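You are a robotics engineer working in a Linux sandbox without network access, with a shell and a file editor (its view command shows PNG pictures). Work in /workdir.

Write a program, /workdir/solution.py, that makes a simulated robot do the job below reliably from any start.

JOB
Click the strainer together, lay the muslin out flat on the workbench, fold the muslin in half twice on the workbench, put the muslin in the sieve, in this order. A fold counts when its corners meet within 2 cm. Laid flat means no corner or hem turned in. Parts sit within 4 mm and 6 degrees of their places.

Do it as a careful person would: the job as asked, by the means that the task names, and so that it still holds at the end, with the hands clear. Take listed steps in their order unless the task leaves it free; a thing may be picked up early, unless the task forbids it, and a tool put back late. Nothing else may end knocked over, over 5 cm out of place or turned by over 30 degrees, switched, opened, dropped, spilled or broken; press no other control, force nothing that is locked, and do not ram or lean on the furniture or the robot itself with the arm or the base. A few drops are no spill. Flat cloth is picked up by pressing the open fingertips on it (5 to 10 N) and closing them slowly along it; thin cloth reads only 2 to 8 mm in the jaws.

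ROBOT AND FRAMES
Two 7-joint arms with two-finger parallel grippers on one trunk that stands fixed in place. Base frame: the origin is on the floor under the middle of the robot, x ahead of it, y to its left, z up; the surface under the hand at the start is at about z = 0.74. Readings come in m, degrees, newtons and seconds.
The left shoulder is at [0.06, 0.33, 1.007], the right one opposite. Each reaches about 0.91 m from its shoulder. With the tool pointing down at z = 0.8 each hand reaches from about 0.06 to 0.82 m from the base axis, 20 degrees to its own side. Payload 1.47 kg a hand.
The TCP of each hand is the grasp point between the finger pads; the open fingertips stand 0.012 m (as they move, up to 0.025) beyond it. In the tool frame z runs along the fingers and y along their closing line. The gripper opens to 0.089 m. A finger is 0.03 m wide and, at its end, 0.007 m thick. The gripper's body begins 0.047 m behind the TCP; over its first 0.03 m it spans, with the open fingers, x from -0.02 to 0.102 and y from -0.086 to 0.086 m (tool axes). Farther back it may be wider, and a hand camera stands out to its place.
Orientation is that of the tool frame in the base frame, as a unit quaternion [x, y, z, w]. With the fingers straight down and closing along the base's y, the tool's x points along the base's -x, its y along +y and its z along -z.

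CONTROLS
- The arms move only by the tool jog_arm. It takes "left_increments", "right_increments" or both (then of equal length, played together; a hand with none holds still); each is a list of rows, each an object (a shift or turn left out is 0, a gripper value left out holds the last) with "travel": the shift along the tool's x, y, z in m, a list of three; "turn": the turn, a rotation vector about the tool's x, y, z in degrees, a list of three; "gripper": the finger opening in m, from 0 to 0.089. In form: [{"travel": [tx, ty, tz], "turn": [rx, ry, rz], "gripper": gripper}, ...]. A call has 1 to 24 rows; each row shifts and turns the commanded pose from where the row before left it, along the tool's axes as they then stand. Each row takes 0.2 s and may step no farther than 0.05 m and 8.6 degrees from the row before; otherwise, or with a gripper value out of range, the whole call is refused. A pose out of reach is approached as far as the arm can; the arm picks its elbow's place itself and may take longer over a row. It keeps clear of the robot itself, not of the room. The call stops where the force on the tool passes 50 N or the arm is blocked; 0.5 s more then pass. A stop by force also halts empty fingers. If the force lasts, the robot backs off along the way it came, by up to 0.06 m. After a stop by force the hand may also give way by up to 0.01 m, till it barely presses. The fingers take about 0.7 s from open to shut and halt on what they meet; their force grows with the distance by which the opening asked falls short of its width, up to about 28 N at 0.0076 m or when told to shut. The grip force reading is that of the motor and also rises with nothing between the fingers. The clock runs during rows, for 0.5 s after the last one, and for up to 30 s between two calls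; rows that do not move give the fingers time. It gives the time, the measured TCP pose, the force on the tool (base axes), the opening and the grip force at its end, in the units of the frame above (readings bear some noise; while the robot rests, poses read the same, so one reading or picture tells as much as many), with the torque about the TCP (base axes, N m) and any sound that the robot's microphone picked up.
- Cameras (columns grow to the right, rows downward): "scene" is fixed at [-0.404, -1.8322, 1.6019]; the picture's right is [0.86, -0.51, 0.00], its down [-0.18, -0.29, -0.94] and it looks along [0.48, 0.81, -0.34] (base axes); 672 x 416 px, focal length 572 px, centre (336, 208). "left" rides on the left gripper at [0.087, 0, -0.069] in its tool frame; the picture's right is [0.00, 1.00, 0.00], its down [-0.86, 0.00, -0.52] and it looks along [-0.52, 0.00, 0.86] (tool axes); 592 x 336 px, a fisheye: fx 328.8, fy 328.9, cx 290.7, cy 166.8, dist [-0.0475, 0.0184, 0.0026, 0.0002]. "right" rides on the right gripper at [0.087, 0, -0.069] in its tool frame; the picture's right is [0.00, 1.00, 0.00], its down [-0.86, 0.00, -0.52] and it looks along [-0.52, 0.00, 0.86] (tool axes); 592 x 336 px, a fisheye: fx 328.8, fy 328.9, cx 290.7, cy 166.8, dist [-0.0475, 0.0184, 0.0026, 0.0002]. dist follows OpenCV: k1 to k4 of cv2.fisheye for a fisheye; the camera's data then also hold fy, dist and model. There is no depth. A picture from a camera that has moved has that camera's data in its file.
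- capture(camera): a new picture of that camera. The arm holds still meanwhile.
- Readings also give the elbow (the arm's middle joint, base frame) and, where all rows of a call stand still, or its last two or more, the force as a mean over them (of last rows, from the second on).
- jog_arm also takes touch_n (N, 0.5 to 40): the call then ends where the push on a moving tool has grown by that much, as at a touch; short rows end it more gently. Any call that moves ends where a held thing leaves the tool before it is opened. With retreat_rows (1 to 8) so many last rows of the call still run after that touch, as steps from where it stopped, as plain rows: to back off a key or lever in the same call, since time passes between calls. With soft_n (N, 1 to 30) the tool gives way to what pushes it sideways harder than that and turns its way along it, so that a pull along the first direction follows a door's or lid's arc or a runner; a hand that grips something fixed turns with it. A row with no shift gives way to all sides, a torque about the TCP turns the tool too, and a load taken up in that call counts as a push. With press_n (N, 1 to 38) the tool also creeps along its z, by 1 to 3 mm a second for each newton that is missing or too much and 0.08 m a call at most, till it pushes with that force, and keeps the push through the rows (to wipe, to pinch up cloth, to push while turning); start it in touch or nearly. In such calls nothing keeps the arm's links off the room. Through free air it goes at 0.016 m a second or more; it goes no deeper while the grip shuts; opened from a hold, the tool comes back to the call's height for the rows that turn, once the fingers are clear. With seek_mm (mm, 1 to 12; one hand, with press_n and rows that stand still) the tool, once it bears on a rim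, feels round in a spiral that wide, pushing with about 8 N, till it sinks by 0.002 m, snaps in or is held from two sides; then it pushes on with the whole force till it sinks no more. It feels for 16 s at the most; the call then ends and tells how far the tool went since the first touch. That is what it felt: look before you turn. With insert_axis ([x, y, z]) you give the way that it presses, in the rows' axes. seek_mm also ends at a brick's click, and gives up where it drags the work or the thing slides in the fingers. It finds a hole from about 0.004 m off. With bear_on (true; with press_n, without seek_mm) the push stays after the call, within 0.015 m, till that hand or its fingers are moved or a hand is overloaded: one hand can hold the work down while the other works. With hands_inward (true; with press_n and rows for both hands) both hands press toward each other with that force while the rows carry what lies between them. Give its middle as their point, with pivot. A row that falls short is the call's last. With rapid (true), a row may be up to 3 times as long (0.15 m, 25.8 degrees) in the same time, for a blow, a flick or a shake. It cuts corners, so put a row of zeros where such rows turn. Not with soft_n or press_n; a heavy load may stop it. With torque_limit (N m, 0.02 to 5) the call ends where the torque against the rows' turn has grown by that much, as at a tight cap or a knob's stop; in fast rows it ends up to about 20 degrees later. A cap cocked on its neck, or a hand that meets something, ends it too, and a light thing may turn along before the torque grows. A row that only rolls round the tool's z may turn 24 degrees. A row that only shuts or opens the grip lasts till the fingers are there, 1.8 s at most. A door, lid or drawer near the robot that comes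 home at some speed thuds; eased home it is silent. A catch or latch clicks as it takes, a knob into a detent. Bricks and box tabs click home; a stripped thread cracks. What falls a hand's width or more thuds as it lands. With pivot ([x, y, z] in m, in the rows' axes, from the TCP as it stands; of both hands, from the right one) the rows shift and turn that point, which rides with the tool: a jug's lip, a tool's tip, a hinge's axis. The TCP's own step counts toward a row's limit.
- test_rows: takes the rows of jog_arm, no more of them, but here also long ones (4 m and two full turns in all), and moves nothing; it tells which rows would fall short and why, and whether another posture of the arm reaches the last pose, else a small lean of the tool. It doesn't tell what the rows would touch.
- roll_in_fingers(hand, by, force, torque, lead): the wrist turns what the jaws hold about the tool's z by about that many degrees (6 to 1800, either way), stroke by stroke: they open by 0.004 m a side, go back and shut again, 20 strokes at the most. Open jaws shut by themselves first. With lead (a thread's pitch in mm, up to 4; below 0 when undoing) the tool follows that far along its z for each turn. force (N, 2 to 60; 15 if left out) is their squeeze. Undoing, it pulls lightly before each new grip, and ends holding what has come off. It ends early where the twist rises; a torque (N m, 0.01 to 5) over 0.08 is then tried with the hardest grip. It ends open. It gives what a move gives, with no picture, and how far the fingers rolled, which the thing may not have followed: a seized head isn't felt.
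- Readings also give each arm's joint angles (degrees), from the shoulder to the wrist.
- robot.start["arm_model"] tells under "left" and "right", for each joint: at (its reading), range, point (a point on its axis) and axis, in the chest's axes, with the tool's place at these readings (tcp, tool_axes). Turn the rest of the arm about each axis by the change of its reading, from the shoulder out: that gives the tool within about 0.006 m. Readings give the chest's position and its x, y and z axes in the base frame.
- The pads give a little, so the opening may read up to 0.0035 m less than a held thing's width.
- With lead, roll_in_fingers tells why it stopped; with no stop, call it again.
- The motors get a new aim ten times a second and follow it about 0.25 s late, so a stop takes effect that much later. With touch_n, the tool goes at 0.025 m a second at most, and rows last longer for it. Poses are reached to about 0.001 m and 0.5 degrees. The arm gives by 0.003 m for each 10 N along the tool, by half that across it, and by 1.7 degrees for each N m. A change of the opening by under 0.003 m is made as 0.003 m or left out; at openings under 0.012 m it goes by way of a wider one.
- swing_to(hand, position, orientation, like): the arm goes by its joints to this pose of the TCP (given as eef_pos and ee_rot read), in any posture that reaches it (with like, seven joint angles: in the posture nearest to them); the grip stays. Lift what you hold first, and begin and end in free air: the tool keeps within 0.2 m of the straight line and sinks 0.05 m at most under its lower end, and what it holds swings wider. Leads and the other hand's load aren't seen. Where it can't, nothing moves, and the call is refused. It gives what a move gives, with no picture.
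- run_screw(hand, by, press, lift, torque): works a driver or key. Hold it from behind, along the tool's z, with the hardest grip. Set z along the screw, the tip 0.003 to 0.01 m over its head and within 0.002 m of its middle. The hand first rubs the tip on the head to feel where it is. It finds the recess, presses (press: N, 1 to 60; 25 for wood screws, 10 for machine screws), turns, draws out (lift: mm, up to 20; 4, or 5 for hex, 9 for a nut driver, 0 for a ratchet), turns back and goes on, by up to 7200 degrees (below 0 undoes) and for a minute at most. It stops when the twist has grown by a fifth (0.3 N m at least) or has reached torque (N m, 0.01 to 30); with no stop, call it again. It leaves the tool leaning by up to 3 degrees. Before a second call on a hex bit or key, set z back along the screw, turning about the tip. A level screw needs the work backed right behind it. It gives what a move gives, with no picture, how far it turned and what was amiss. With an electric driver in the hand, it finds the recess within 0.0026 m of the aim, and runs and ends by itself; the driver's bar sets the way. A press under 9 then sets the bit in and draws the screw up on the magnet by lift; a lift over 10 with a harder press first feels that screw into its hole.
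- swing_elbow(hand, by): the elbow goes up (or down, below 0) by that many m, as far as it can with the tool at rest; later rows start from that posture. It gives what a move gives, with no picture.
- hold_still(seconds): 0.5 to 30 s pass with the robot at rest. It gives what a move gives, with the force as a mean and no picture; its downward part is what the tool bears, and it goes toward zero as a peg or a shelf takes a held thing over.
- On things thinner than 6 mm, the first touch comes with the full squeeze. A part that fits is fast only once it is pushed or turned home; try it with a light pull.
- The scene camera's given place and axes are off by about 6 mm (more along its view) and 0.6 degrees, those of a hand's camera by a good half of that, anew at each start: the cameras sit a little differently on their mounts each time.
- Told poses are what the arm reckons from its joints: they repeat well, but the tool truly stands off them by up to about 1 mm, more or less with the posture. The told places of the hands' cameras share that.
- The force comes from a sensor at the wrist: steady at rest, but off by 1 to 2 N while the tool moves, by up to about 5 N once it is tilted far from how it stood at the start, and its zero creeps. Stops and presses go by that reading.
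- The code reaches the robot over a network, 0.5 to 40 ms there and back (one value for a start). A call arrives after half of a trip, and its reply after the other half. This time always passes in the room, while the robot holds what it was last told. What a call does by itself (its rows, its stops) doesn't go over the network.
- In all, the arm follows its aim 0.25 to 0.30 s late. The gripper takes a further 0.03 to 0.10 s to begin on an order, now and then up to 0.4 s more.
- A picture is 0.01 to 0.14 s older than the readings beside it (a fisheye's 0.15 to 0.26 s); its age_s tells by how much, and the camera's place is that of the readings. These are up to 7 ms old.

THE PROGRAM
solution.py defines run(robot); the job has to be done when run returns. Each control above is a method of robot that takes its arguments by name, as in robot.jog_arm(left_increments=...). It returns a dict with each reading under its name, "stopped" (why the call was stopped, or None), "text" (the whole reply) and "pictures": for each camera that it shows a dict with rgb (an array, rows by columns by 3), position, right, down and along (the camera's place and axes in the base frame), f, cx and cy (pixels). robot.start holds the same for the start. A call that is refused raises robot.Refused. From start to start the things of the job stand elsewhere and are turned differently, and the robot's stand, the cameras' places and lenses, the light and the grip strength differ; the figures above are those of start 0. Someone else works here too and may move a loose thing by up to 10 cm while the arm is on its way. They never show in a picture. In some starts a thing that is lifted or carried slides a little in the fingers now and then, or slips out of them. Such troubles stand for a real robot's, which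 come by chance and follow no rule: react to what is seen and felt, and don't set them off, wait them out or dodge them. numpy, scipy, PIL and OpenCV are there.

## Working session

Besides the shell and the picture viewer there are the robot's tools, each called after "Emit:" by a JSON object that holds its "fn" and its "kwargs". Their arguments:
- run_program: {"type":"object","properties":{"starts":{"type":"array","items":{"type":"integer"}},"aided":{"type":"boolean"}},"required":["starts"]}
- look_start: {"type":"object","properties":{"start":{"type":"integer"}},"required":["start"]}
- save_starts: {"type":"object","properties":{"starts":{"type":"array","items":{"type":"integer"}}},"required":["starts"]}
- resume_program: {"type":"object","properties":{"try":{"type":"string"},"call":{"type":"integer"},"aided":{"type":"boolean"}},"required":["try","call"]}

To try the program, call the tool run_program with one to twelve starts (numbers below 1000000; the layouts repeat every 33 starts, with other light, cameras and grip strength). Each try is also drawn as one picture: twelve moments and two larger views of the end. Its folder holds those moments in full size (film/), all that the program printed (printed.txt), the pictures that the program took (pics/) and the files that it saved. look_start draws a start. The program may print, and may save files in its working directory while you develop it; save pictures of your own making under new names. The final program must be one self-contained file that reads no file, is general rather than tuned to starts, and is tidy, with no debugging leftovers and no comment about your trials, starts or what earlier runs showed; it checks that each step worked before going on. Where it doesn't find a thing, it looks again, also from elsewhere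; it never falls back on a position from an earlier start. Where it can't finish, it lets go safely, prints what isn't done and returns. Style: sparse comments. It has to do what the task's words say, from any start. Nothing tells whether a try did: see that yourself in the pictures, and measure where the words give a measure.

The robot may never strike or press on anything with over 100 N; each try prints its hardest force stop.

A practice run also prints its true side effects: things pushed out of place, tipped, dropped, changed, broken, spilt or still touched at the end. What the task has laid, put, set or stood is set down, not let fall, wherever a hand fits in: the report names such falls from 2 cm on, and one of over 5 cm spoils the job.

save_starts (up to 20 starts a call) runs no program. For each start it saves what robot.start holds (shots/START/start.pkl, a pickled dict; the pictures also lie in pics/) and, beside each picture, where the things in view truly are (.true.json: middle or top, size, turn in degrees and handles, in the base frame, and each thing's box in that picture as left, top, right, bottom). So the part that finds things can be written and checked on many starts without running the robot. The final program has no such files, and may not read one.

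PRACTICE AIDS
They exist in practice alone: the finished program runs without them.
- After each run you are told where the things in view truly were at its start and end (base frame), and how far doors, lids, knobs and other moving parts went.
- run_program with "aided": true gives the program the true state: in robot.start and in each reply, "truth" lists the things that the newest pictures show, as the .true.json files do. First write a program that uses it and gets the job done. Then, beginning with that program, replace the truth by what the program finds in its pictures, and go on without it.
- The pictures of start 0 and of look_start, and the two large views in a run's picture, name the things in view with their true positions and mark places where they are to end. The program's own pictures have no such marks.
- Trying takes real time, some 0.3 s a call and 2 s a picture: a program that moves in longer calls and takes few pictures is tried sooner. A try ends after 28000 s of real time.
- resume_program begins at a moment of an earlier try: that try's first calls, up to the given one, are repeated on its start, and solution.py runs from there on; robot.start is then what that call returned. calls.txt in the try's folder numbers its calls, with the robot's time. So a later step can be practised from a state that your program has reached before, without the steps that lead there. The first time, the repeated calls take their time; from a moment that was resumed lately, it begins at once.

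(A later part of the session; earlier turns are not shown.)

```bash
cd /workdir; cat src/a_base.py src/d_arm.py
```

```text
"""Clicks the strainer together, lays the muslin flat, folds it twice and puts it in the sieve."""
from collections import namedtuple
from contextlib import suppress
from functools import cache, cached_property

import cv2
import numpy as np
from scipy import ndimage
from scipy.spatial.transform import Rotation

HANDS = ('left', 'right')
BENCH = 0.74
BOARD = BENCH + 0.009
OPEN = 0.089
UP = np.array([0.0, 0.0, 1.0])
DOWN = np.diag([-1.0, 1.0, -1.0])
WRIST = 0.247
CAMERA = np.array([0.087, 0.0, -0.069])


class Failed(Exception):
    """A step did not work."""


class Short(Failed):
    """An arm did not get where it was sent."""


# ---------------------------------------------------------------- geometry

def norm(v):
    return np.linalg.norm(v, axis=-1)


def unit(v):
    v = np.asarray(v, float)
    return v / np.maximum(norm(v), 1e-12)[..., None]


def xyz(p, z):
    p = np.asarray(p, float)[..., :2]
    return np.concatenate([p, np.broadcast_to(z, p.shape[:-1])[..., None]], -1)


def heading(v):
    return np.degrees(np.arctan2(v[1], v[0]))


def toward(degrees):
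    return np.array([np.cos(np.radians(degrees)), np.sin(np.radians(degrees)), 0.0])


def wrap(degrees, period=360):
    return (degrees + period / 2) % period - period / 2


def turn(vector):
    return cv2.Rodrigues(np.radians(np.asarray(vector, float)))[0]


def turn_of(R):
    return Rotation.from_matrix(R).as_rotvec(degrees=True)


def spin(degrees):
    return turn(UP * degrees)


def swing(a, b):
    """Rotation vector of the shortest turn from direction a to direction b."""
    axis = np.cross(a, b)
    return unit(axis) * np.degrees(np.arctan2(norm(axis), np.dot(a, b)))


def ori(yaw, pitch=0.0, roll=0.0):
    return spin(yaw) @ DOWN @ turn([0, pitch, 0]) @ turn([roll, 0, 0])


def tip(opening):
    """How far the fingertips stand beyond the TCP."""
    return np.sqrt(0.055 ** 2 - (0.0355 - (OPEN - opening) / 2) ** 2) - 0.030


def lattice(*axes):
    return np.stack(np.meshgrid(*axes, indexing='ij'), -1).reshape(-1, len(axes)).astype(float)


def cylinder(radius, *heights):
    return np.array([toward(a) * radius + UP * z for z in heights for a in range(0, 360, 15)])


def slab(half, *heights):
    return lattice([-half, half], [-half, half], heights)


class Kind:
    """A sort of part: convex pieces about its z axis, its colour, and the tilts it can rest at."""

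    def __init__(self, name, colour, pieces, rests=(0,)):
        self.name, self.colour, self.pieces, self.rests = name, colour, pieces, rests
        self.points = np.concatenate(pieces)
        self.length = self.points[:, 2].max()


BASIN = Kind('basin', 'blue', [slab(0.110, 0, 0.036)])
TRAY = Kind('tray', 'green', [slab(0.112, 0.014, 0.048)])
LEG = Kind('leg', 'white', [cylinder(0.008, 0, 0.022), cylinder(0.011, 0.022, 0.070), cylinder(0.0055, 0.070, 0.082)],
           (0, 90))
PLUG = Kind('plug', 'red', [cylinder(0.008, 0, 0.010), cylinder(0.015, 0.010, 0.015), cylinder(0.0075, 0.015, 0.034)],
            (0, 52, 113))
PLANK = Kind('board', 'tan', [lattice([-0.1825, 0.1825], [-0.125, 0.125], [0.008, 0.009])])
HAND = Kind('hand', None, [lattice([-0.02, 0.02], [-0.06, 0.06], [-0.05, 0.03]), cylinder(0.075, -0.12, -0.32),
                           lattice([-0.03, 0.125], [-0.095, 0.095], [-0.04, -0.13])])
RINGS = np.array([[-0.157, -0.097, 0], [-0.157, 0, 0], [-0.157, 0.097, 0], [-0.109, -0.051, 0], [-0.109, 0.051, 0]])
SOCKETS = np.r_[[[0, 0, 0.006]], slab(0.082, 0.006)]
TRAY_SEAT = 0.076
MESH = 0.018
SIDE = 0.33


class Body:
    def __init__(self, kind, p, R, match=0.0):
        self.kind, self.p, self.R, self.match = kind, np.asarray(p, float), R, match

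    def place(self, points):
        return np.asarray(points) @ self.R.T + self.p

    def moved(self, shift=(0, 0, 0), vector=(0, 0, 0)):
        T = turn(vector)
        return Body(self.kind, self.centre + shift + T @ (self.p - self.centre), T @ self.R, self.match)

    @property
    def centre(self):
        return self.p + self.axis * self.kind.length / 2

    @property
    def axis(self):
        return self.R[:, 2]

    @property
    def tilt(self):
        return np.degrees(np.arccos(np.clip(self.axis[2], -1, 1)))

    @property
    def yaw(self):
        return heading(self.R[:, 0])


# ---------------------------------------------------------------- moving

Pose = namedtuple('Pose', 'p R opening', defaults=(None,))


def raised(pose, by):
    return pose._replace(p=pose.p + UP * by)


def lean_and_yaw(R):
    lean = swing(-UP, R[:, 2])
    return lean, heading(-(turn(-lean) @ R)[:, 0])


def look_pose(target, distance, yaw, lean=0.0):
    """The hand pose whose camera sees the target along a ray that leans so far from the vertical."""
    R = ori(yaw, 25 - lean)
    return Pose(np.asarray(target) - R @ (turn([0, -25, 0]) @ UP * distance + CAMERA), R, OPEN)


class Rig:
    """The robot's controls and its latest readings."""

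    def __init__(self, robot):
        self.robot, self.read = robot, dict(robot.start)
        self.snapped = False
        self.arms = self.left, self.right = [Arm(self, name, robot.start['arm_model'][name]) for name in HANDS]

    def call(self, control, **arguments):
        try:
            reply = getattr(self.robot, control)(**arguments)
        except self.robot.Refused as refusal:
            raise Failed(f'{control} was refused: {refusal}')
        self.read.update(reply)
        self.snapped |= 'snap' in str(reply.get('heard'))
        return reply

    def play(self, paths, **options):
        """Runs one row per pose; tells whether a touch ended it."""
        rows = {arm.name + '_increments': arm.rows(path) for arm, path in paths.items()}
        for i in range(0, len(next(iter(paths.values()))), 24):
            reply = self.call('jog_arm', **{key: value[i:i + 24] for key, value in rows.items()}, **options)
            stopped = reply['stopped']
            if stopped and options and 'left the tool' not in stopped:
                return True
            if stopped:
                raise Failed(stopped)
            for arm, path in paths.items():
                if 'out of reach' in reply['text'] and norm(arm.p - path[:i + 24][-1].p) > 0.008:
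                    raise Short(f'the {arm.name} hand fell short')
        return False

    def go(self, ways, step=0.04, **options):
        """Moves each arm through its list of poses, all in step."""
        paths = {arm: [arm.pose] for arm in ways}
        for goals in zip(*ways.values()):
            legs = [(path, path[-1], goal, turn_of(goal.R @ path[-1].R.T)) for path, goal in zip(paths.values(), goals)]
            count = 1 + int(max(max(norm(b.p - a.p) / step, norm(vector) / 8) for _, a, b, vector in legs))
            for path, a, b, vector in legs:
                path += [Pose(a.p + (b.p - a.p) * t, turn(vector * t) @ a.R, b.opening) for t in np.arange(1, count + 1) / count]
        return self.play({arm: path[1:] for arm, path in paths.items()}, **options)

    def glide(self, goals, step=0.045):
        """Moves the arms together, each wrist turning the way that its range allows."""
        count = max(len(arm.between(arm.pose, goal, step)) for arm, goal in goals.items()) - 1
        self.play({arm: arm.between(arm.pose, goal, step, count)[1:] for arm, goal in goals.items()})


class Arm:
    def __init__(self, rig, name, model):
        self.rig, self.name, self.camera = rig, name, Camera()
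        chest, origin = np.array(rig.read['chest axes']), np.array(rig.read['chest position'])
        self.zero, self.limits = np.array(model['at']), np.array(model['range'])
        self.pivots, self.axes = model['point'] @ chest + origin, unit(model['axis'] @ chest)
        self.home = Pose(model['tcp'] @ chest + origin, (model['tool_axes'] @ chest).T)
        self.shoulder = self.pivots[0]
        self.rest = Pose(np.array([0.42, self.shoulder[1], BENCH + 0.33]), ori(180))

    p = property(lambda self: np.array(self.rig.read[self.name + '_eef_pos'], float))
    R = property(lambda self: Rotation.from_quat(self.rig.read[self.name + '_ee_rot']).as_matrix())
    pose = property(lambda self: Pose(self.p, self.R))
    opening = property(lambda self: self.rig.read[self.name + '_opening'])
    force = property(lambda self: np.array(self.rig.read[self.name + '_contact_force'], float))
    joints = property(lambda self: np.array(self.rig.read[self.name + '_joint angles'], float))
    holding = property(lambda self: 0.0003 < self.opening < 0.086 and self.rig.read[self.name + '_grip_force'] > 8)

    def hand(self):
        return Body(HAND, self.p, self.R)

    def forward(self, joints):
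        R, t, pivots, axes = np.eye(3), np.zeros(3), [], []
        for pivot, axis, angle in zip(self.pivots, self.axes, joints - self.zero):
            pivots.append(R @ pivot + t)
            axes.append(R @ axis)
            R = R @ turn(axis * angle)
            t = pivots[-1] - R @ pivot
        return R @ self.home.p + t, R @ self.home.R, np.array(pivots), np.array(axes)

    def posture(self, pose, spare=1.0):
        """Joint angles, elbow up, that reach the pose with room to spare, or None."""
        wrist = pose.p - pose.R[:, 2] * WRIST - self.shoulder
        if norm(wrist[:2]) < 0.11 * spare or norm((pose.p - self.shoulder)[:2]) < 0.205 or norm(wrist) > 0.73 - 0.01 * spare:
            return None
        q = np.array([heading(wrist) * np.sign(self.axes[0][2]), 10, 0, 115, 0, 55, 0.0])
        _, R, _, axes = self.forward(q)
        q[6] = wrap(lean_and_yaw(pose.R)[1] - lean_and_yaw(R)[1]) * np.sign(axes[6][2])
        ease = np.array([1, 1, 0.15, 1, 1, 1, 1])
        for _ in range(40):
            p, R, pivots, axes = self.forward(q)
            error = np.r_[pose.p - p, 0.2 * np.radians(turn_of(pose.R @ R.T))]
            if norm(error) < 5e-4:
                room = np.minimum(q - self.limits[:, 0], self.limits[:, 1] - q)
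                return q if (room > np.array([10, 10, 10, 4, 10, 10, 10]) * spare).all() else None
            J = np.c_[np.cross(axes, p - pivots), 0.2 * axes].T * ease
            change = np.degrees(ease * (J.T @ np.linalg.solve(J @ J.T + 2e-4 * np.eye(6), error)))
            q = q + change * min(1, 20 / np.abs(change).max())
        return None

    def reaches(self, *poses):
        return all(self.posture(pose) is not None for pose in poses)

    def leaned(self, point, R, beyond=0.0, room=0.0):
        """The pose with `point` so far beyond the TCP, leaning no more than the reach needs."""
        sideways = np.cross(unit(xyz(point - self.shoulder, 0)), UP)
        for lean in (0, 8, -8, 16, -16, 24, 32, 40, 48):
            tool = turn(sideways * lean) @ R
            pose = Pose(point - tool[:, 2] * beyond, tool)
            if self.reaches(pose, raised(pose, room)):
                return pose
        raise Failed(f'{np.round(point, 2)} is out of reach')

    def outward(self, point):
        """The yaw in the middle of the wrist's range over this point."""
        return heading(point[:2] - self.shoulder[:2]) + 180

    def yaw_at(self, joints):
        """The tool's yaw, counted on through the wrist's range without wrapping."""
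        _, R, _, axes = self.forward(joints * [1, 1, 1, 1, 1, 1, 0])
        rough = lean_and_yaw(R)[1] % 360 + joints[6] * np.sign(axes[6][2])
        return rough + wrap(lean_and_yaw(self.forward(joints)[1])[1] - rough)

    def between(self, start, goal, step, least=1):
        """Poses along the straight line that keep the wrist within its range."""
        postures = [self.joints if norm(start.p - self.p) < 0.1 else self.posture(start, 0), self.posture(goal, 0)]
        if any(q is None for q in postures):
            raise Failed(f'{np.round(goal.p, 2)} is out of reach')
        a, b = (np.r_[pose.p, lean_and_yaw(pose.R)[0], self.yaw_at(q)] for pose, q in zip((start, goal), postures))
        count = 1 + int(max(norm(b[:3] - a[:3]) / step, norm(b[3:] - a[3:]) / 7.5, least - 1))
        return [Pose(x[:3], turn(x[3:6]) @ ori(x[6]), goal.opening) for x in np.linspace(a, b, count, False)] + [goal]

    def rows(self, path):
        rows = []
        for a, b in zip([self.pose] + path, path):
            rows.append({'travel': (a.R.T @ (b.p - a.p)).tolist(), 'turn': turn_of(a.R.T @ b.R).tolist()})
            if b.opening is not None:
                rows[-1]['gripper'] = float(np.clip(b.opening, 0, OPEN))
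        return rows

    def move(self, *poses, **options):
        return self.rig.go({self: poses}, **options)

    def grip(self, opening):
        self.rig.call('jog_arm', **{self.name + '_increments': [{'gripper': float(opening)}]})

    def swing_to(self, pose):
        posture = self.posture(pose)
        self.rig.call('swing_to', hand=self.name, position=pose.p.tolist(),
                      orientation=Rotation.from_matrix(pose.R).as_quat().tolist(),
                      **({} if posture is None else {'like': posture.tolist()}))

    def unwind(self):
        """Brings the arm, high up, into its plain elbow-up posture."""
        for share, height in (0, 0.15), (0.2, 0.26), (0.2, 0.26):
            if self.p[2] < BENCH + height - 0.04:
                with suppress(Short):
                    self.move(Pose(xyz(self.p + (self.rest.p - self.p) * share, BENCH + height), self.R))
        self.swing_to(self.rest)

    def loosen(self):
        if abs(self.joints[0]) > 110:
            self.unwind()

    def within_reach(self, pose):
        """The pose, drawn in as far as the arm needs."""
        inward = xyz(self.rest.p, min(pose.p[2], self.rest.p[2])) - pose.p
        return next(filter(self.reaches, (pose._replace(p=pose.p + inward * t) for t in np.linspace(0, 1, 16))), pose)

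    def travel(self, goal, over=BENCH + 0.19):
        """Goes up to a safe height, across, and down to the goal."""
        for last in (False, True):
            start, end = (raised(pose, max(0, over - pose.p[2])) for pose in (self.pose, goal))
            try:
                if start.p[2] > self.p[2] + 0.09:
                    self.move(start)
                return self.move(start, *self.between(start, self.within_reach(end), 0.045)[1:], goal, step=0.048)
            except Short:
                if last:
                    raise
                self.unwind()

    def press(self, force, rows=6, **options):
        """Pushes straight down."""
        self.rig.play({self: [self.pose] * rows}, press_n=force, insert_axis=(-self.R[2]).tolist(), **options)

    def look(self, pose=None):
        if pose:
            self.travel(self.within_reach(pose))
        self.rig.call('hold_still', seconds=0.5)
        return self.picture()

    def picture(self):
        picture = self.rig.call('capture', camera=self.name)['pictures'][self.name]
        return View(picture, self.camera, self.p, self.R, self.opening)

    def look_round(self, point, height, rolls):
        """Pictures from above a point with the wrist rolled between them, so that the camera's offsets cancel."""
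        rolls = sorted(rolls, reverse=self.yaw_at(self.joints) > self.outward(point))
        for lean in (0, 8, 16, 24, 32, 40):
            tilt = turn(np.cross(unit(xyz(point - self.shoulder, 0)), UP) * lean)
            poses = [Pose(point + tilt @ UP * height, tilt @ ori(self.outward(point) + roll), OPEN) for roll in rolls]
            poses = [pose._replace(p=np.maximum(pose.p, [0.31, -1, 0])) for pose in poses]
            if self.reaches(*poses, raised(poses[0], max(0, BENCH + 0.19 - poses[0].p[2]))):
                break
        views = [self.look(poses[0])]
        for change in np.diff(rolls):
            count = int(abs(change) / 23) + 1
            self.rig.call('jog_arm', **{self.name + '_increments': [{'turn': [0, 0, float(-change / count)]}] * count})
            views.append(self.look())
        return views
```

```bash
cd /workdir; cat src/e_bench.py src/y_run.py src/z_dev.py; cat x3.py; cat mkstate.py; cat cl.sh lg.sh ed.py t19.py; head -c 1500 state.py
```

```text
# ---------------------------------------------------------------- the workbench

MARGINS = (0.0, 0.004, 0.010, 0.020)
HAND_BODY = np.concatenate([lattice(np.linspace(-0.02, 0.102, 9), np.linspace(-0.086, 0.086, 12), [-0.044, -0.08]),
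                            lattice([0.115], [-0.03, 0, 0.03], [-0.06, -0.10]),
                            cylinder(0.056, -0.08, -0.10, -0.13, -0.16), cylinder(0.065, -0.19, -0.22, -0.25, -0.29)])


@cache
def hand_points(opening):
    """Points on the hand, in the tool frame, as it closes from this opening on a part."""
    fingers = [lattice([-0.015, 0, 0.015], side * (opening / 2 + np.array([0, thickness])), [z])
               for side in (-1, 1) for z, thickness in ((tip(max(opening - 0.016, 0)), 0.007), (0.0, 0.013), (-0.025, 0.024))]
    return np.concatenate(fingers + [HAND_BODY])


class Bench:
    """What lies where."""

    def __init__(self, rig):
        self.rig = rig
        self.floor = np.full(GRID.shape[:2], BENCH, np.float32)
        self.heap = np.zeros(GRID.shape[:2], bool)
        self.basin = self.tray = self.board = self.home = self.front = self.side = None
        self.parts, self.filled, self.maps, self.searches = [], set(), [], 0

    @property
    def seated(self):
        return [Body(LEG if i else PLUG, self.basin.place(SOCKETS[i]), np.eye(3)) for i in self.filled]

    def find_basin(self, arm, near):
        """Locates the basin from close above, and calibrates the hand's camera on it."""
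        for shift in (0, 0.2, -0.15):
            far = arm.look(look_pose(xyz(near[:2] + [0, shift], BENCH), 0.46, 180, -6))
            basin = find_square(BASIN, [far], BENCH, 'xyw')
            if basin:
                views = arm.look_round(basin.p, 0.22, (-120, 0, 120))
                close = find_square(BASIN, views, BENCH, 'xyw')
                if close and norm(close.p - basin.p) < 0.015:
                    self.basin = fit(close, views + [far], 'xyw', (12, 6, 3, 2), calibrate=True)
                    check(self.basin, arm.camera.offset * [1000, 1000, 1000, 1, 1, 1])  #D
                    return views + [far]
        raise Failed('the basin is not found')

    def survey(self, shift=0.0):
        """Pictures of the left half of the bench."""
        spots = [((0.42, 0.14), 265, 5), ((0.60, 0.26), 265, 0), ((0.42, 0.44), 270, 0), ((0.58, 0.58), 270, -5),
                 ((0.62, 0.38), 180, -22), ((0.38, 0.36), 180, 5), ((0.48, 0.44), 95, 15)]
        return [self.rig.left.look(look_pose((x, y + shift, BENCH), 0.46, yaw, lean)) for (x, y), yaw, lean in spots]

    def explore(self):
        right = self.find_basin(self.rig.right, np.array([0.46, -0.27]))
        right.append(self.rig.right.look(look_pose((0.66, -0.27, BENCH), 0.42, 180, -28)))
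        self.home = self.basin
        for shift in (0, 0.1, -0.1):
            left = self.survey(shift)
            self.tray = find_square(TRAY, left, BOARD, 'xyzw')
            if self.tray:
                self.tray = fit(self.tray, left, calibrate=True)
                self.board = find_board(left, [self.tray, self.basin])
                if self.board:
                    break
        else:
            raise Failed('the tray on its board is not found')
        self.map_floor(left, right)
        self.take_stock(left)

    def map_floor(self, left, right):
        """The heights of all that stays put: bench, board, rings, and whatever else stands about."""
        blockers = [self.basin, self.tray]
        x, y, _ = self.basin.p
        self.front = find_rim(left + right, 0, (0.195, x - 0.06), (y, y + 0.9), blockers + [self.board])
        self.side = find_rim(right, 1, (y - 0.35, y - 0.06), (self.front, self.front + 0.6), blockers)
        check(self.tray), log('front', self.front, 'side', self.side, 'board', self.board.p, self.board.yaw)  #D

        blockers.append(self.board)
        pale = agreed(top_views(left + right, 'cloth', BENCH, blockers, 0.35)) > 0.5
        printed = np.fmax.reduce(top_views(left + right, 'blue', BENCH, blockers, 0.35)) > 0.8
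        for patch in patches(pale & (GRID > [self.front + 0.1, self.side - 0.03]).all(-1), 0.03):
            log('patch', GRID[patch].mean(0), patch.sum() * CELL ** 2, printed[patch].mean())  #D
            if printed[patch].mean() > 0.03:
                self.floor += np.minimum(patch * 0.045 + depth_in(patch) * 2.5, 0.28)
            else:
                self.heap |= patch
        self.floor[(GRID[..., 0] < self.front) | (GRID[..., 1] < self.side)] = BENCH - 0.001
        self.floor[GRID[..., 0] < 0.175] = BENCH + 0.045
        fill_hull(self.floor, cell_of(self.board.place(PLANK.points)), BOARD)
        for ring in self.board.place(RINGS):
            fill_hull(self.floor, cell_of(ring + cylinder(0.017, 0)), BENCH + 0.023)

    def take_stock(self, views):
        blockers = [self.tray] + self.seated
        self.parts = []
        for kind, count in ((PLUG, 1), (LEG, 4)):
            count -= sum(part.kind is kind for part in self.seated)
            self.parts += find_parts(kind, views, blockers, self.floor + self.heap * np.float32(0.06))[:count] if count else []
        [check(part) for part in self.parts]  #D

    def supports(self, part):
        """The heights that the part may be resting on."""
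        inside = np.abs((part.centre - self.basin.p) @ self.basin.R)[:2].max() < 0.11
        return (BENCH + 0.005,) if inside else (BENCH, BOARD)

    def map_obstacles(self, but=None):
        heights = self.floor.copy()
        if but is not self.basin:
            heights += self.heap * 0.06
            for piece in [BASIN.points, slab(0.104, 0.004)] + [s + cylinder(0.013, 0.021) for s in SOCKETS[1:]]:
                fill_hull(heights, cell_of(self.basin.place(piece)), BENCH + piece[:, 2].max())
        for body in [self.tray] + self.parts + (self.seated if but is not self.basin else []):
            for piece in body.kind.pieces if body is not but else ():
                layer = np.zeros_like(heights)
                fill_hull(layer, cell_of(body.place(piece)), body.place(piece)[:, 2].max())
                heights = np.maximum(heights, layer)
        self.maps = np.array([cv2.dilate(heights, disc(margin)) for margin in MARGINS])

    def overlap(self, points):
        """For each margin: how far the points would have to rise to be clear of everything."""
        column, row = np.clip(np.round(cell_of(points)).astype(int), 0, np.array(GRID.shape[1::-1]) - 1).T
        return (self.maps[:, row, column] - points[:, 2]).max(1)

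    def free_spots(self, near, half):
        spots = lattice(np.arange(self.front + 0.09, 0.66, 0.035), np.arange(-0.1, 0.75, 0.035), [BENCH + 0.002])
        around = lattice(*[np.linspace(-half, half, 7)] * 2, [0])
        return sorted((p for p in spots if self.overlap(around + p)[-1] < 0), key=lambda p: norm(p - near))

    def tightness(self, pose):
        """A cost for how near the hand comes to other things; infinite if it meets them."""
        return (0, 8, 30, 150, np.inf)[(self.overlap(hand_points(pose.opening) @ pose.R.T + pose.p) > 0).sum()]


def run(robot):
    rig = Rig(robot)
    bench = Bench(rig)
    left_to_do = ['click the strainer together', 'lay the muslin flat, fold it twice and put it in the sieve']
    try:
        for arm in rig.right, rig.left:
            attempt(rig, arm.unwind, 2)
        attempt(rig, bench.explore, 3)
        for job in Assembly, Muslin:
            job(rig, bench).run()
            left_to_do.pop(0)
    except Failed as trouble:
        print(f'not done: {"; ".join(left_to_do)} ({trouble})')
    finally:
        with suppress(Failed):
            let_go(rig)
            for arm in rig.arms:
                park(arm)


# ================= dev hooks
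import pickle as _pk, time as _tm, traceback as _tb
np.set_printoptions(precision=4, suppress=True, linewidth=250, legacy='1.25')
_S = {'t': 0, 'truth': [], 'n': 0, 'calls': 0, 'all': {}}
_print = print
def log(*a):
    with open('log.txt', 'a') as f: _print('%6.1f #%d' % (_S['t'], _S['calls']), *a, file=f)
def print(*a): _print(*a); log('PRINT', *a)
_NAMES = {'basin': 'catch basin', 'tray': 'mesh tray', 'leg': 'stand leg', 'plug': 'drain plug'}
def check(b, *a):
    T = [t for t in _S['truth'] if t['name'] == _NAMES[b.kind.name]]
    if not T: return log('CHECK', b.kind.name, b.centre, 'tilt %.0f m %.2f' % (b.tilt, b.match), *a)
    t = min(T, key=lambda t: norm(t['centre'] - b.centre))
    log('CHECK', b.kind.name, b.centre.round(3), 'err', ((b.centre - t['centre']) * 1000).round(1), 'tilt %.0f/%d' % (b.tilt, t['tilt']), 'yaw %.1f' % wrap(b.yaw - t['yaw'], 90) if b.kind in (TRAY, BASIN) else '', 'm %.2f' % b.match, *a)
def snap(*cams):
    for c in cams or ('scene',): _S['robot'].capture(camera=c)
    cloth('snap')
def true(name): return [t for t in _S['truth'] if t['name'] == name]
def cloth(*a):
    for m in _S['truth']:
        if m['name'] == 'muslin':
            c = np.array(m['own_corners']); log('CLOTH', *a, (c * 1000).round().astype(int).tolist(), 'top', m['top_z'], 'open', m['lies_open'], 'sides', (norm(c - np.roll(c, -1, 0)) * 1000).round().astype(int)); return c
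MODEL = {'left': {'at': [122.15, -31.5, -97.94, 101.9, -32.36, 75.69, -148.24], 'range': [[-175.0, 175.0], [-116.0, 118.0], [-175.0, 175.0], [-3.0, 181.0], [-175.0, 175.0], [-95.0, 178.0], [-175.0, 175.0]], 'point': [[0.06, 0.33, 0.0], [0.06, 0.33, 0.0], [0.1415, 0.4596, 0.2498], [0.1888, 0.4372, 0.246], [0.5066, 0.2894, 0.2251], [0.5066, 0.2894, 0.2251], [0.5714, 0.2495, 0.1282]], 'axis': [[0.0, 0.0, -1.0], [0.8467, -0.5321, 0.0], [-0.278, -0.4424, -0.8527], [0.3325, 0.7885, -0.5175], [-0.8245, 0.5094, 0.2464], [0.5259, 0.8505, 0.0016], [-0.0015, -0.0009, 1.0]], 'slides': [False, False, False, False, False, False, False], 'tcp': [0.5717, 0.2497, -0.0216], 'tool_axes': [[-1.0, -0.0004, -0.0015], [-0.0004, 1.0, 0.0009], [0.0015, 0.0009, -1.0]]}, 'right': {'at': [82.83, -23.05, -51.71, 124.88, -18.96, 70.91, -140.16], 'range': [[-175.0, 175.0], [-116.0, 118.0], [-175.0, 175.0], [-3.0, 181.0], [-175.0, 175.0], [-95.0, 178.0], [-175.0, 175.0]], 'point': [[0.06, -0.33, 0.0], [0.06, -0.33, 0.0], [0.0457, -0.4438, 0.2696], [0.0903, -0.4193, 0.2823], [0.3732, -0.2157, 0.2395], [0.3732, -0.2157, 0.2395], [0.4315, -0.167, 0.1425]], 'axis': [[0.0, 0.0, 1.0], [-0.9922, 0.1249, 0.0], [-0.0489, -0.3884, 0.9202], [-0.5246, 0.794, 0.3073], [0.7252, 0.6058, -0.3272], [-0.6411, 0.7675, 0.0002], [-0.0003, 0.0, -1.0]], 'slides': [False, False, False, False, False, False, False], 'tcp': [0.4315, -0.167, -0.0073], 'tool_axes': [[-1.0, -0.0005, 0.0003], [-0.0005, 1.0, 0.0001], [-0.0003, 0.0, -1.0]]}}
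class _Spy:
    def __init__(s, robot):
        _S['robot'] = s; s.r = robot; s.start = dict(robot.start); s.Refused = robot.Refused; s.last = dict(robot.start)
        if 'arm_model' not in s.start: s.start.update(s.hold_still(seconds=0.5), arm_model=MODEL)
    def __getattr__(s, name):
        def f(**k):
            r = getattr(s.r, name)(**k); _S['calls'] += 1
            s.last.update(r); _S['t'] = s.last['time']
            if r.get('truth'): _S['truth'] = r['truth']; _S['all'].update({t['name']: t for t in r['truth']})
            extra = [l[:150] for l in r['text'].split('\n') if not l.startswith(('time', 'left_', 'right_', 'chest', 'right joints', 'left joints', 'truth', 'taken', 'stops so far', 'head pan')) and 'as much as was asked' not in l]
            if name in ('jog_arm', 'swing_to'):
                for h in HANDS:
                    if h + '_increments' in k or k.get('hand') == h:
                        log('   .', h[0], np.array(r[h + '_eef_pos']), np.round(r[h + '_joint angles']).astype(int), 'F', r[h + '_contact_force'], 'g', r[h + '_opening'], r[h + '_grip_force'], {a: b for a, b in k.items() if a[-2:] in ('_n', 'mm')} or '')
            if extra: log('!!', extra)
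            if name == 'capture':
                _S['n'] += 1; _pk.dump((r['pictures'][k['camera']], {a: b for a, b in s.last.items() if a != 'pictures'}), open('cap_%03d_%s.pkl' % (_S['calls'], k['camera']), 'wb'))
            return r
        return f
_run = run
def run(robot):
    t = _tm.time()
    try: _run(_Spy(robot))
    except Exception as e: log(_tb.format_exc()); _print('EXC', repr(e))
    log('END wall %.0f cpu %.0f' % (_tm.time() - t, _tm.process_time()))
def run(robot):
    rig, b, m = restore(robot)
    m.last_seen = np.array([b.front + 0.36, b.side + 0.17, BENCH])
    m.run()
import sys,base64,zlib
from vt import *
out={}
for a in sys.argv[1:]:
    n,s=map(int,a.split('_')); r=Run(n,s); rig,b,L=rebuild(r)
    out[round(b.front,2),round(b.side,2)]=dict(floor=b.floor,front=b.front,side=b.side,board=(b.board.p,b.board.R),home=(b.home.p,b.home.R),cam={h:(r.cam[h].offset,r.cam[h].wood) for h in HANDS})
    print(a,b.front,b.side)
open('state.py','w').write('_STATE = %r\n'%base64.b64encode(zlib.compress(pickle.dumps(out),9))+'''
def restore(robot):
    import base64, zlib
    rig = Rig(robot); b = Bench(rig); robot.capture(camera='scene'); robot.capture(camera='right')
    w = _S['all']['workbench']; key = (w['top'][0] - 0.40, w['top'][1] - 0.75)
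    S = _pk.loads(zlib.decompress(base64.b64decode(_STATE))); s = S[min(S, key=lambda k: norm(np.subtract(k, key)))]
    b.floor, b.front, b.side, b.board, b.home = s['floor'], s['front'], s['side'], Body(PLANK, *s['board']), Body(BASIN, *s['home'])
    for a in rig.arms: a.camera.offset, a.camera.wood = s['cam'][a.name]
    t = _S['all']['mesh tray']; R = spin(wrap(t['yaw'], 90))
    b.tray, b.basin = Body(TRAY, xyz(t['centre'], BENCH + TRAY_SEAT), R), Body(BASIN, xyz(t['centre'], BENCH), R)
    return rig, b, Muslin(rig, b)
''')
#!/bin/bash
# cl.sh run start [from to]: cloth log and pictures
W=240 ./lg.sh "$@" | grep -v ' \. [lr] '
python3 t19.py $1 $2 $(./lg.sh "$@" | awk '/CLOTH look/{print substr($1,2)} /CLOTH snap/{print "s" substr($1,2)}' | tail -${N:-12})
#!/bin/bash
# lg.sh run start [from_call to_call]
awk -v a=${3:-0} -v b=${4:-99999} '{n=substr($2,2)+0; if ($2 ~ /^#/ && n>=a && n<=b) print}' /workdir/runs/$(printf %03d $1)_start$2/log.txt | sed -E 's/ +/ /g; s/^ ?[0-9.]+ //; s/\[ /[/g; s/ \]/]/g; s/array//g' | cut -c1-${W:-170}
import sys
def rep(f,a,b,n=1):
    f='/workdir/src/'+f; s=open(f).read()
    assert s.count(a)>=1 and (n==0 or s.count(a)==n),(f,a[:60],s.count(a))
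    open(f,'w').write(s.replace(a,b))
def block(f,a,z,b):
    """replace from the start of a up to the start of z"""
    f='/workdir/src/'+f; s=open(f).read(); assert s.count(a)==1,(a,s.count(a)); i=s.index(a); j=s.index(z,i+1) if z else len(s)
    open(f,'w').write(s[:i]+b+s[j:])
# top views of cloth looks:  t19.py run start id_of_right_picture...   (s<id> = scene picture, r<id> raw)
import sys
from vt import *
n,s=map(int,sys.argv[1:3]); r=Run.__new__(Run)
r.d=sorted(glob.glob('/workdir/runs/%03d_start%d'%(n,s)))[0]; r.cam={h:Camera() for h in HANDS}
r.files={int(os.path.basename(f).split('_')[1]):f for f in glob.glob(r.d+'/cap_*.pkl')}
ims=[]; P=400
for a in sys.argv[3:]:
    if a[0] in 'sr':
        p,st=pickle.load(open(r.files[int(a[1:])],'rb')); im=np.array(p['rgb'])[...,::-1].astype(np.uint8)
        im=im[40:340,200:500] if a[0]=='s' else im[:,128:464]
        ims.append(label(cv2.resize(im,(P,P),interpolation=cv2.INTER_CUBIC),a)); continue
    v=r.view(int(a)); t=[t for t in v.truth if t['name']=='muslin']
    c=np.array(t[0]['centre']) if t else v.pose()[0]+v.pose()[1][:,2]*(v.pose()[0][2]-BENCH)/-v.pose()[1][2,2]
    k=0.46/P; ij=np.moveaxis(np.mgrid[:P,:P],0,-1); uv=v.project(xyz(c[:2]-(ij-P/2)*k,BENCH+0.002)).astype(np.float32)
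    im=cv2.remap(v.rgb[...,::-1].astype(np.uint8),uv[...,0],uv[...,1],cv2.INTER_CUBIC)
    for i,q in enumerate(t[0]['own_corners'] if t else []):
        x,y=((c[:2]-q[:2])/k+P/2).astype(int)[::-1]; cv2.circle(im,(int(x),int(y)),2,(0,0,255),-1); cv2.putText(im,str(i),(int(x)+4,int(y)),0,0.4,(255,0,0),1)
    ims.append(label(im,a))
W=min(len(ims),4 if len(ims)!=6 and len(ims)!=5 else 3)
while len(ims)%W: ims.append(ims[0]*0)
cv2.imwrite('tmp/a.png',np.vstack([np.hstack(ims[i:i+W]) for i in range(0,len(ims),W)]))
_STATE = b'eNrs3QuYXmV56P1BDtUECwgBhZZggY3ZgIgJ1gPmVuNmRwIhTEKOk3MmM5PMZDKHHCaTwwwaKIIaJbQ0ustWUy9LMUWlSkoFbGSLYsqHlMYibk3gwyoR0UL0E3v5rXvGqYgEM8kaMjP50esnkgPrfWdW7Ptfz7Pu1XHEDT+o6P5rzcbXXXfikmUNS9teP3t+Y3P16xuW1bfWzW1untu28bqjWubPrZ/bvPH6jdcd2fVrir8vaG1bWp0/8rKFb954zZ9dvbFy4+vGHX7dYRduHD9+/MW/Kv7q+o9xFa0b5415eeXtp65/4vJvxcaril9Xe3jtK8a8vPu437ur64eu2pgv4MiF9Y2NzRtrD7vu6NnN1fMbl7S0Ni+b31ocpfaI6/5gyYLul3P9xnEV6zeOOWzexu6DHnbpNw67tOrwqzbWHlW8mFG/eTG1Q373pVzzrnec+eqKbc+MDQAAAAAAAAAAAAAAAAAAAAAAAAAAAAAAAAAAAAAAAAAAAAAAAAAAAAAAAAAAAAAAAAAAAAAAAAAAAAAAAAAAAAAAAAAAAAAAAAAAAAAAAAAAAAAAAAAAAAAAAAAAAAAAAAAAAAAAAAAAAAAAAAAAAAAAAAAAAAAAAAAAAAAAABgoTjnv7QAAAAAAAAAAAAAAAAAAAAAAAAAAAAAAAAAAAAAAAAAAAAAAAAAAAAAAAAAAAAAAAAAAAAAAAAAAAAAAAAAAAAAAAAAAAAAAAAAAAAAAAAAAAAAAAAAAAAAAAAAAAAAAAAAAAAAAAAAAAAAAAAAAAAAAAAAAAAAAAAAAAAAAAAAAAAAAAAAAAAAAAAAAAAAAAAAAAAAAAAAAAAAAAAAAAAAAAAAAAAAAAAAAAAAAAAAAAAAAAAAAAAAAAAAAAAAAAAAAAAAAAAAAAAAAAAAAAAAAAAAAAAAAAAAAAAAAAAAAAAAAAAAAAAAAAAAAAAAAAAAAAAAAAAAAAAAAAAAAAAAAAAAAAAAAAAAAAAAAAAAAAAAAAAAAAAAAAAAAAAAAAAAAAAAAAAAAAAAAAAAAAAAAAAAAAAAAAAAAAAAAAAAAAAAAAAAAAAAAAAAAAAAAAAAAAAAAAADAALJ5KQAAHNp0AXoLAAD0FnoLAAD0FvizBQAAugC9BQAAegu9BQAAegv82QIAAF2A3gIAAL2F3gIAAL0F/mwBAIAuQG8BAIDeQm8BAIDeAn+2AABAF6C3AABAb6G3AABAb4E/WwAAoAvQWwAAoLfQWwAAoLfAny0AANAF6C0AANBb6C0AANBb4M8WAADoAvQWAADoLfQWAAx0K+6M38vXCfQW6C0A6H1L7StfT9BboLcA0FJ9w9cc9BboLQC0lN4C9BZ6CwAtNZD43oHeAr0FgJbau59PHPNb9BboLdBbAGip8hrrhegt0FugtwDQUuW31r42l/ME9BboLQAOlZYqs7X2pbmcS6C3QG8B6Cn2r7V+X3M510Bvgd4C0FL0TW9pLtBboLcAt
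```

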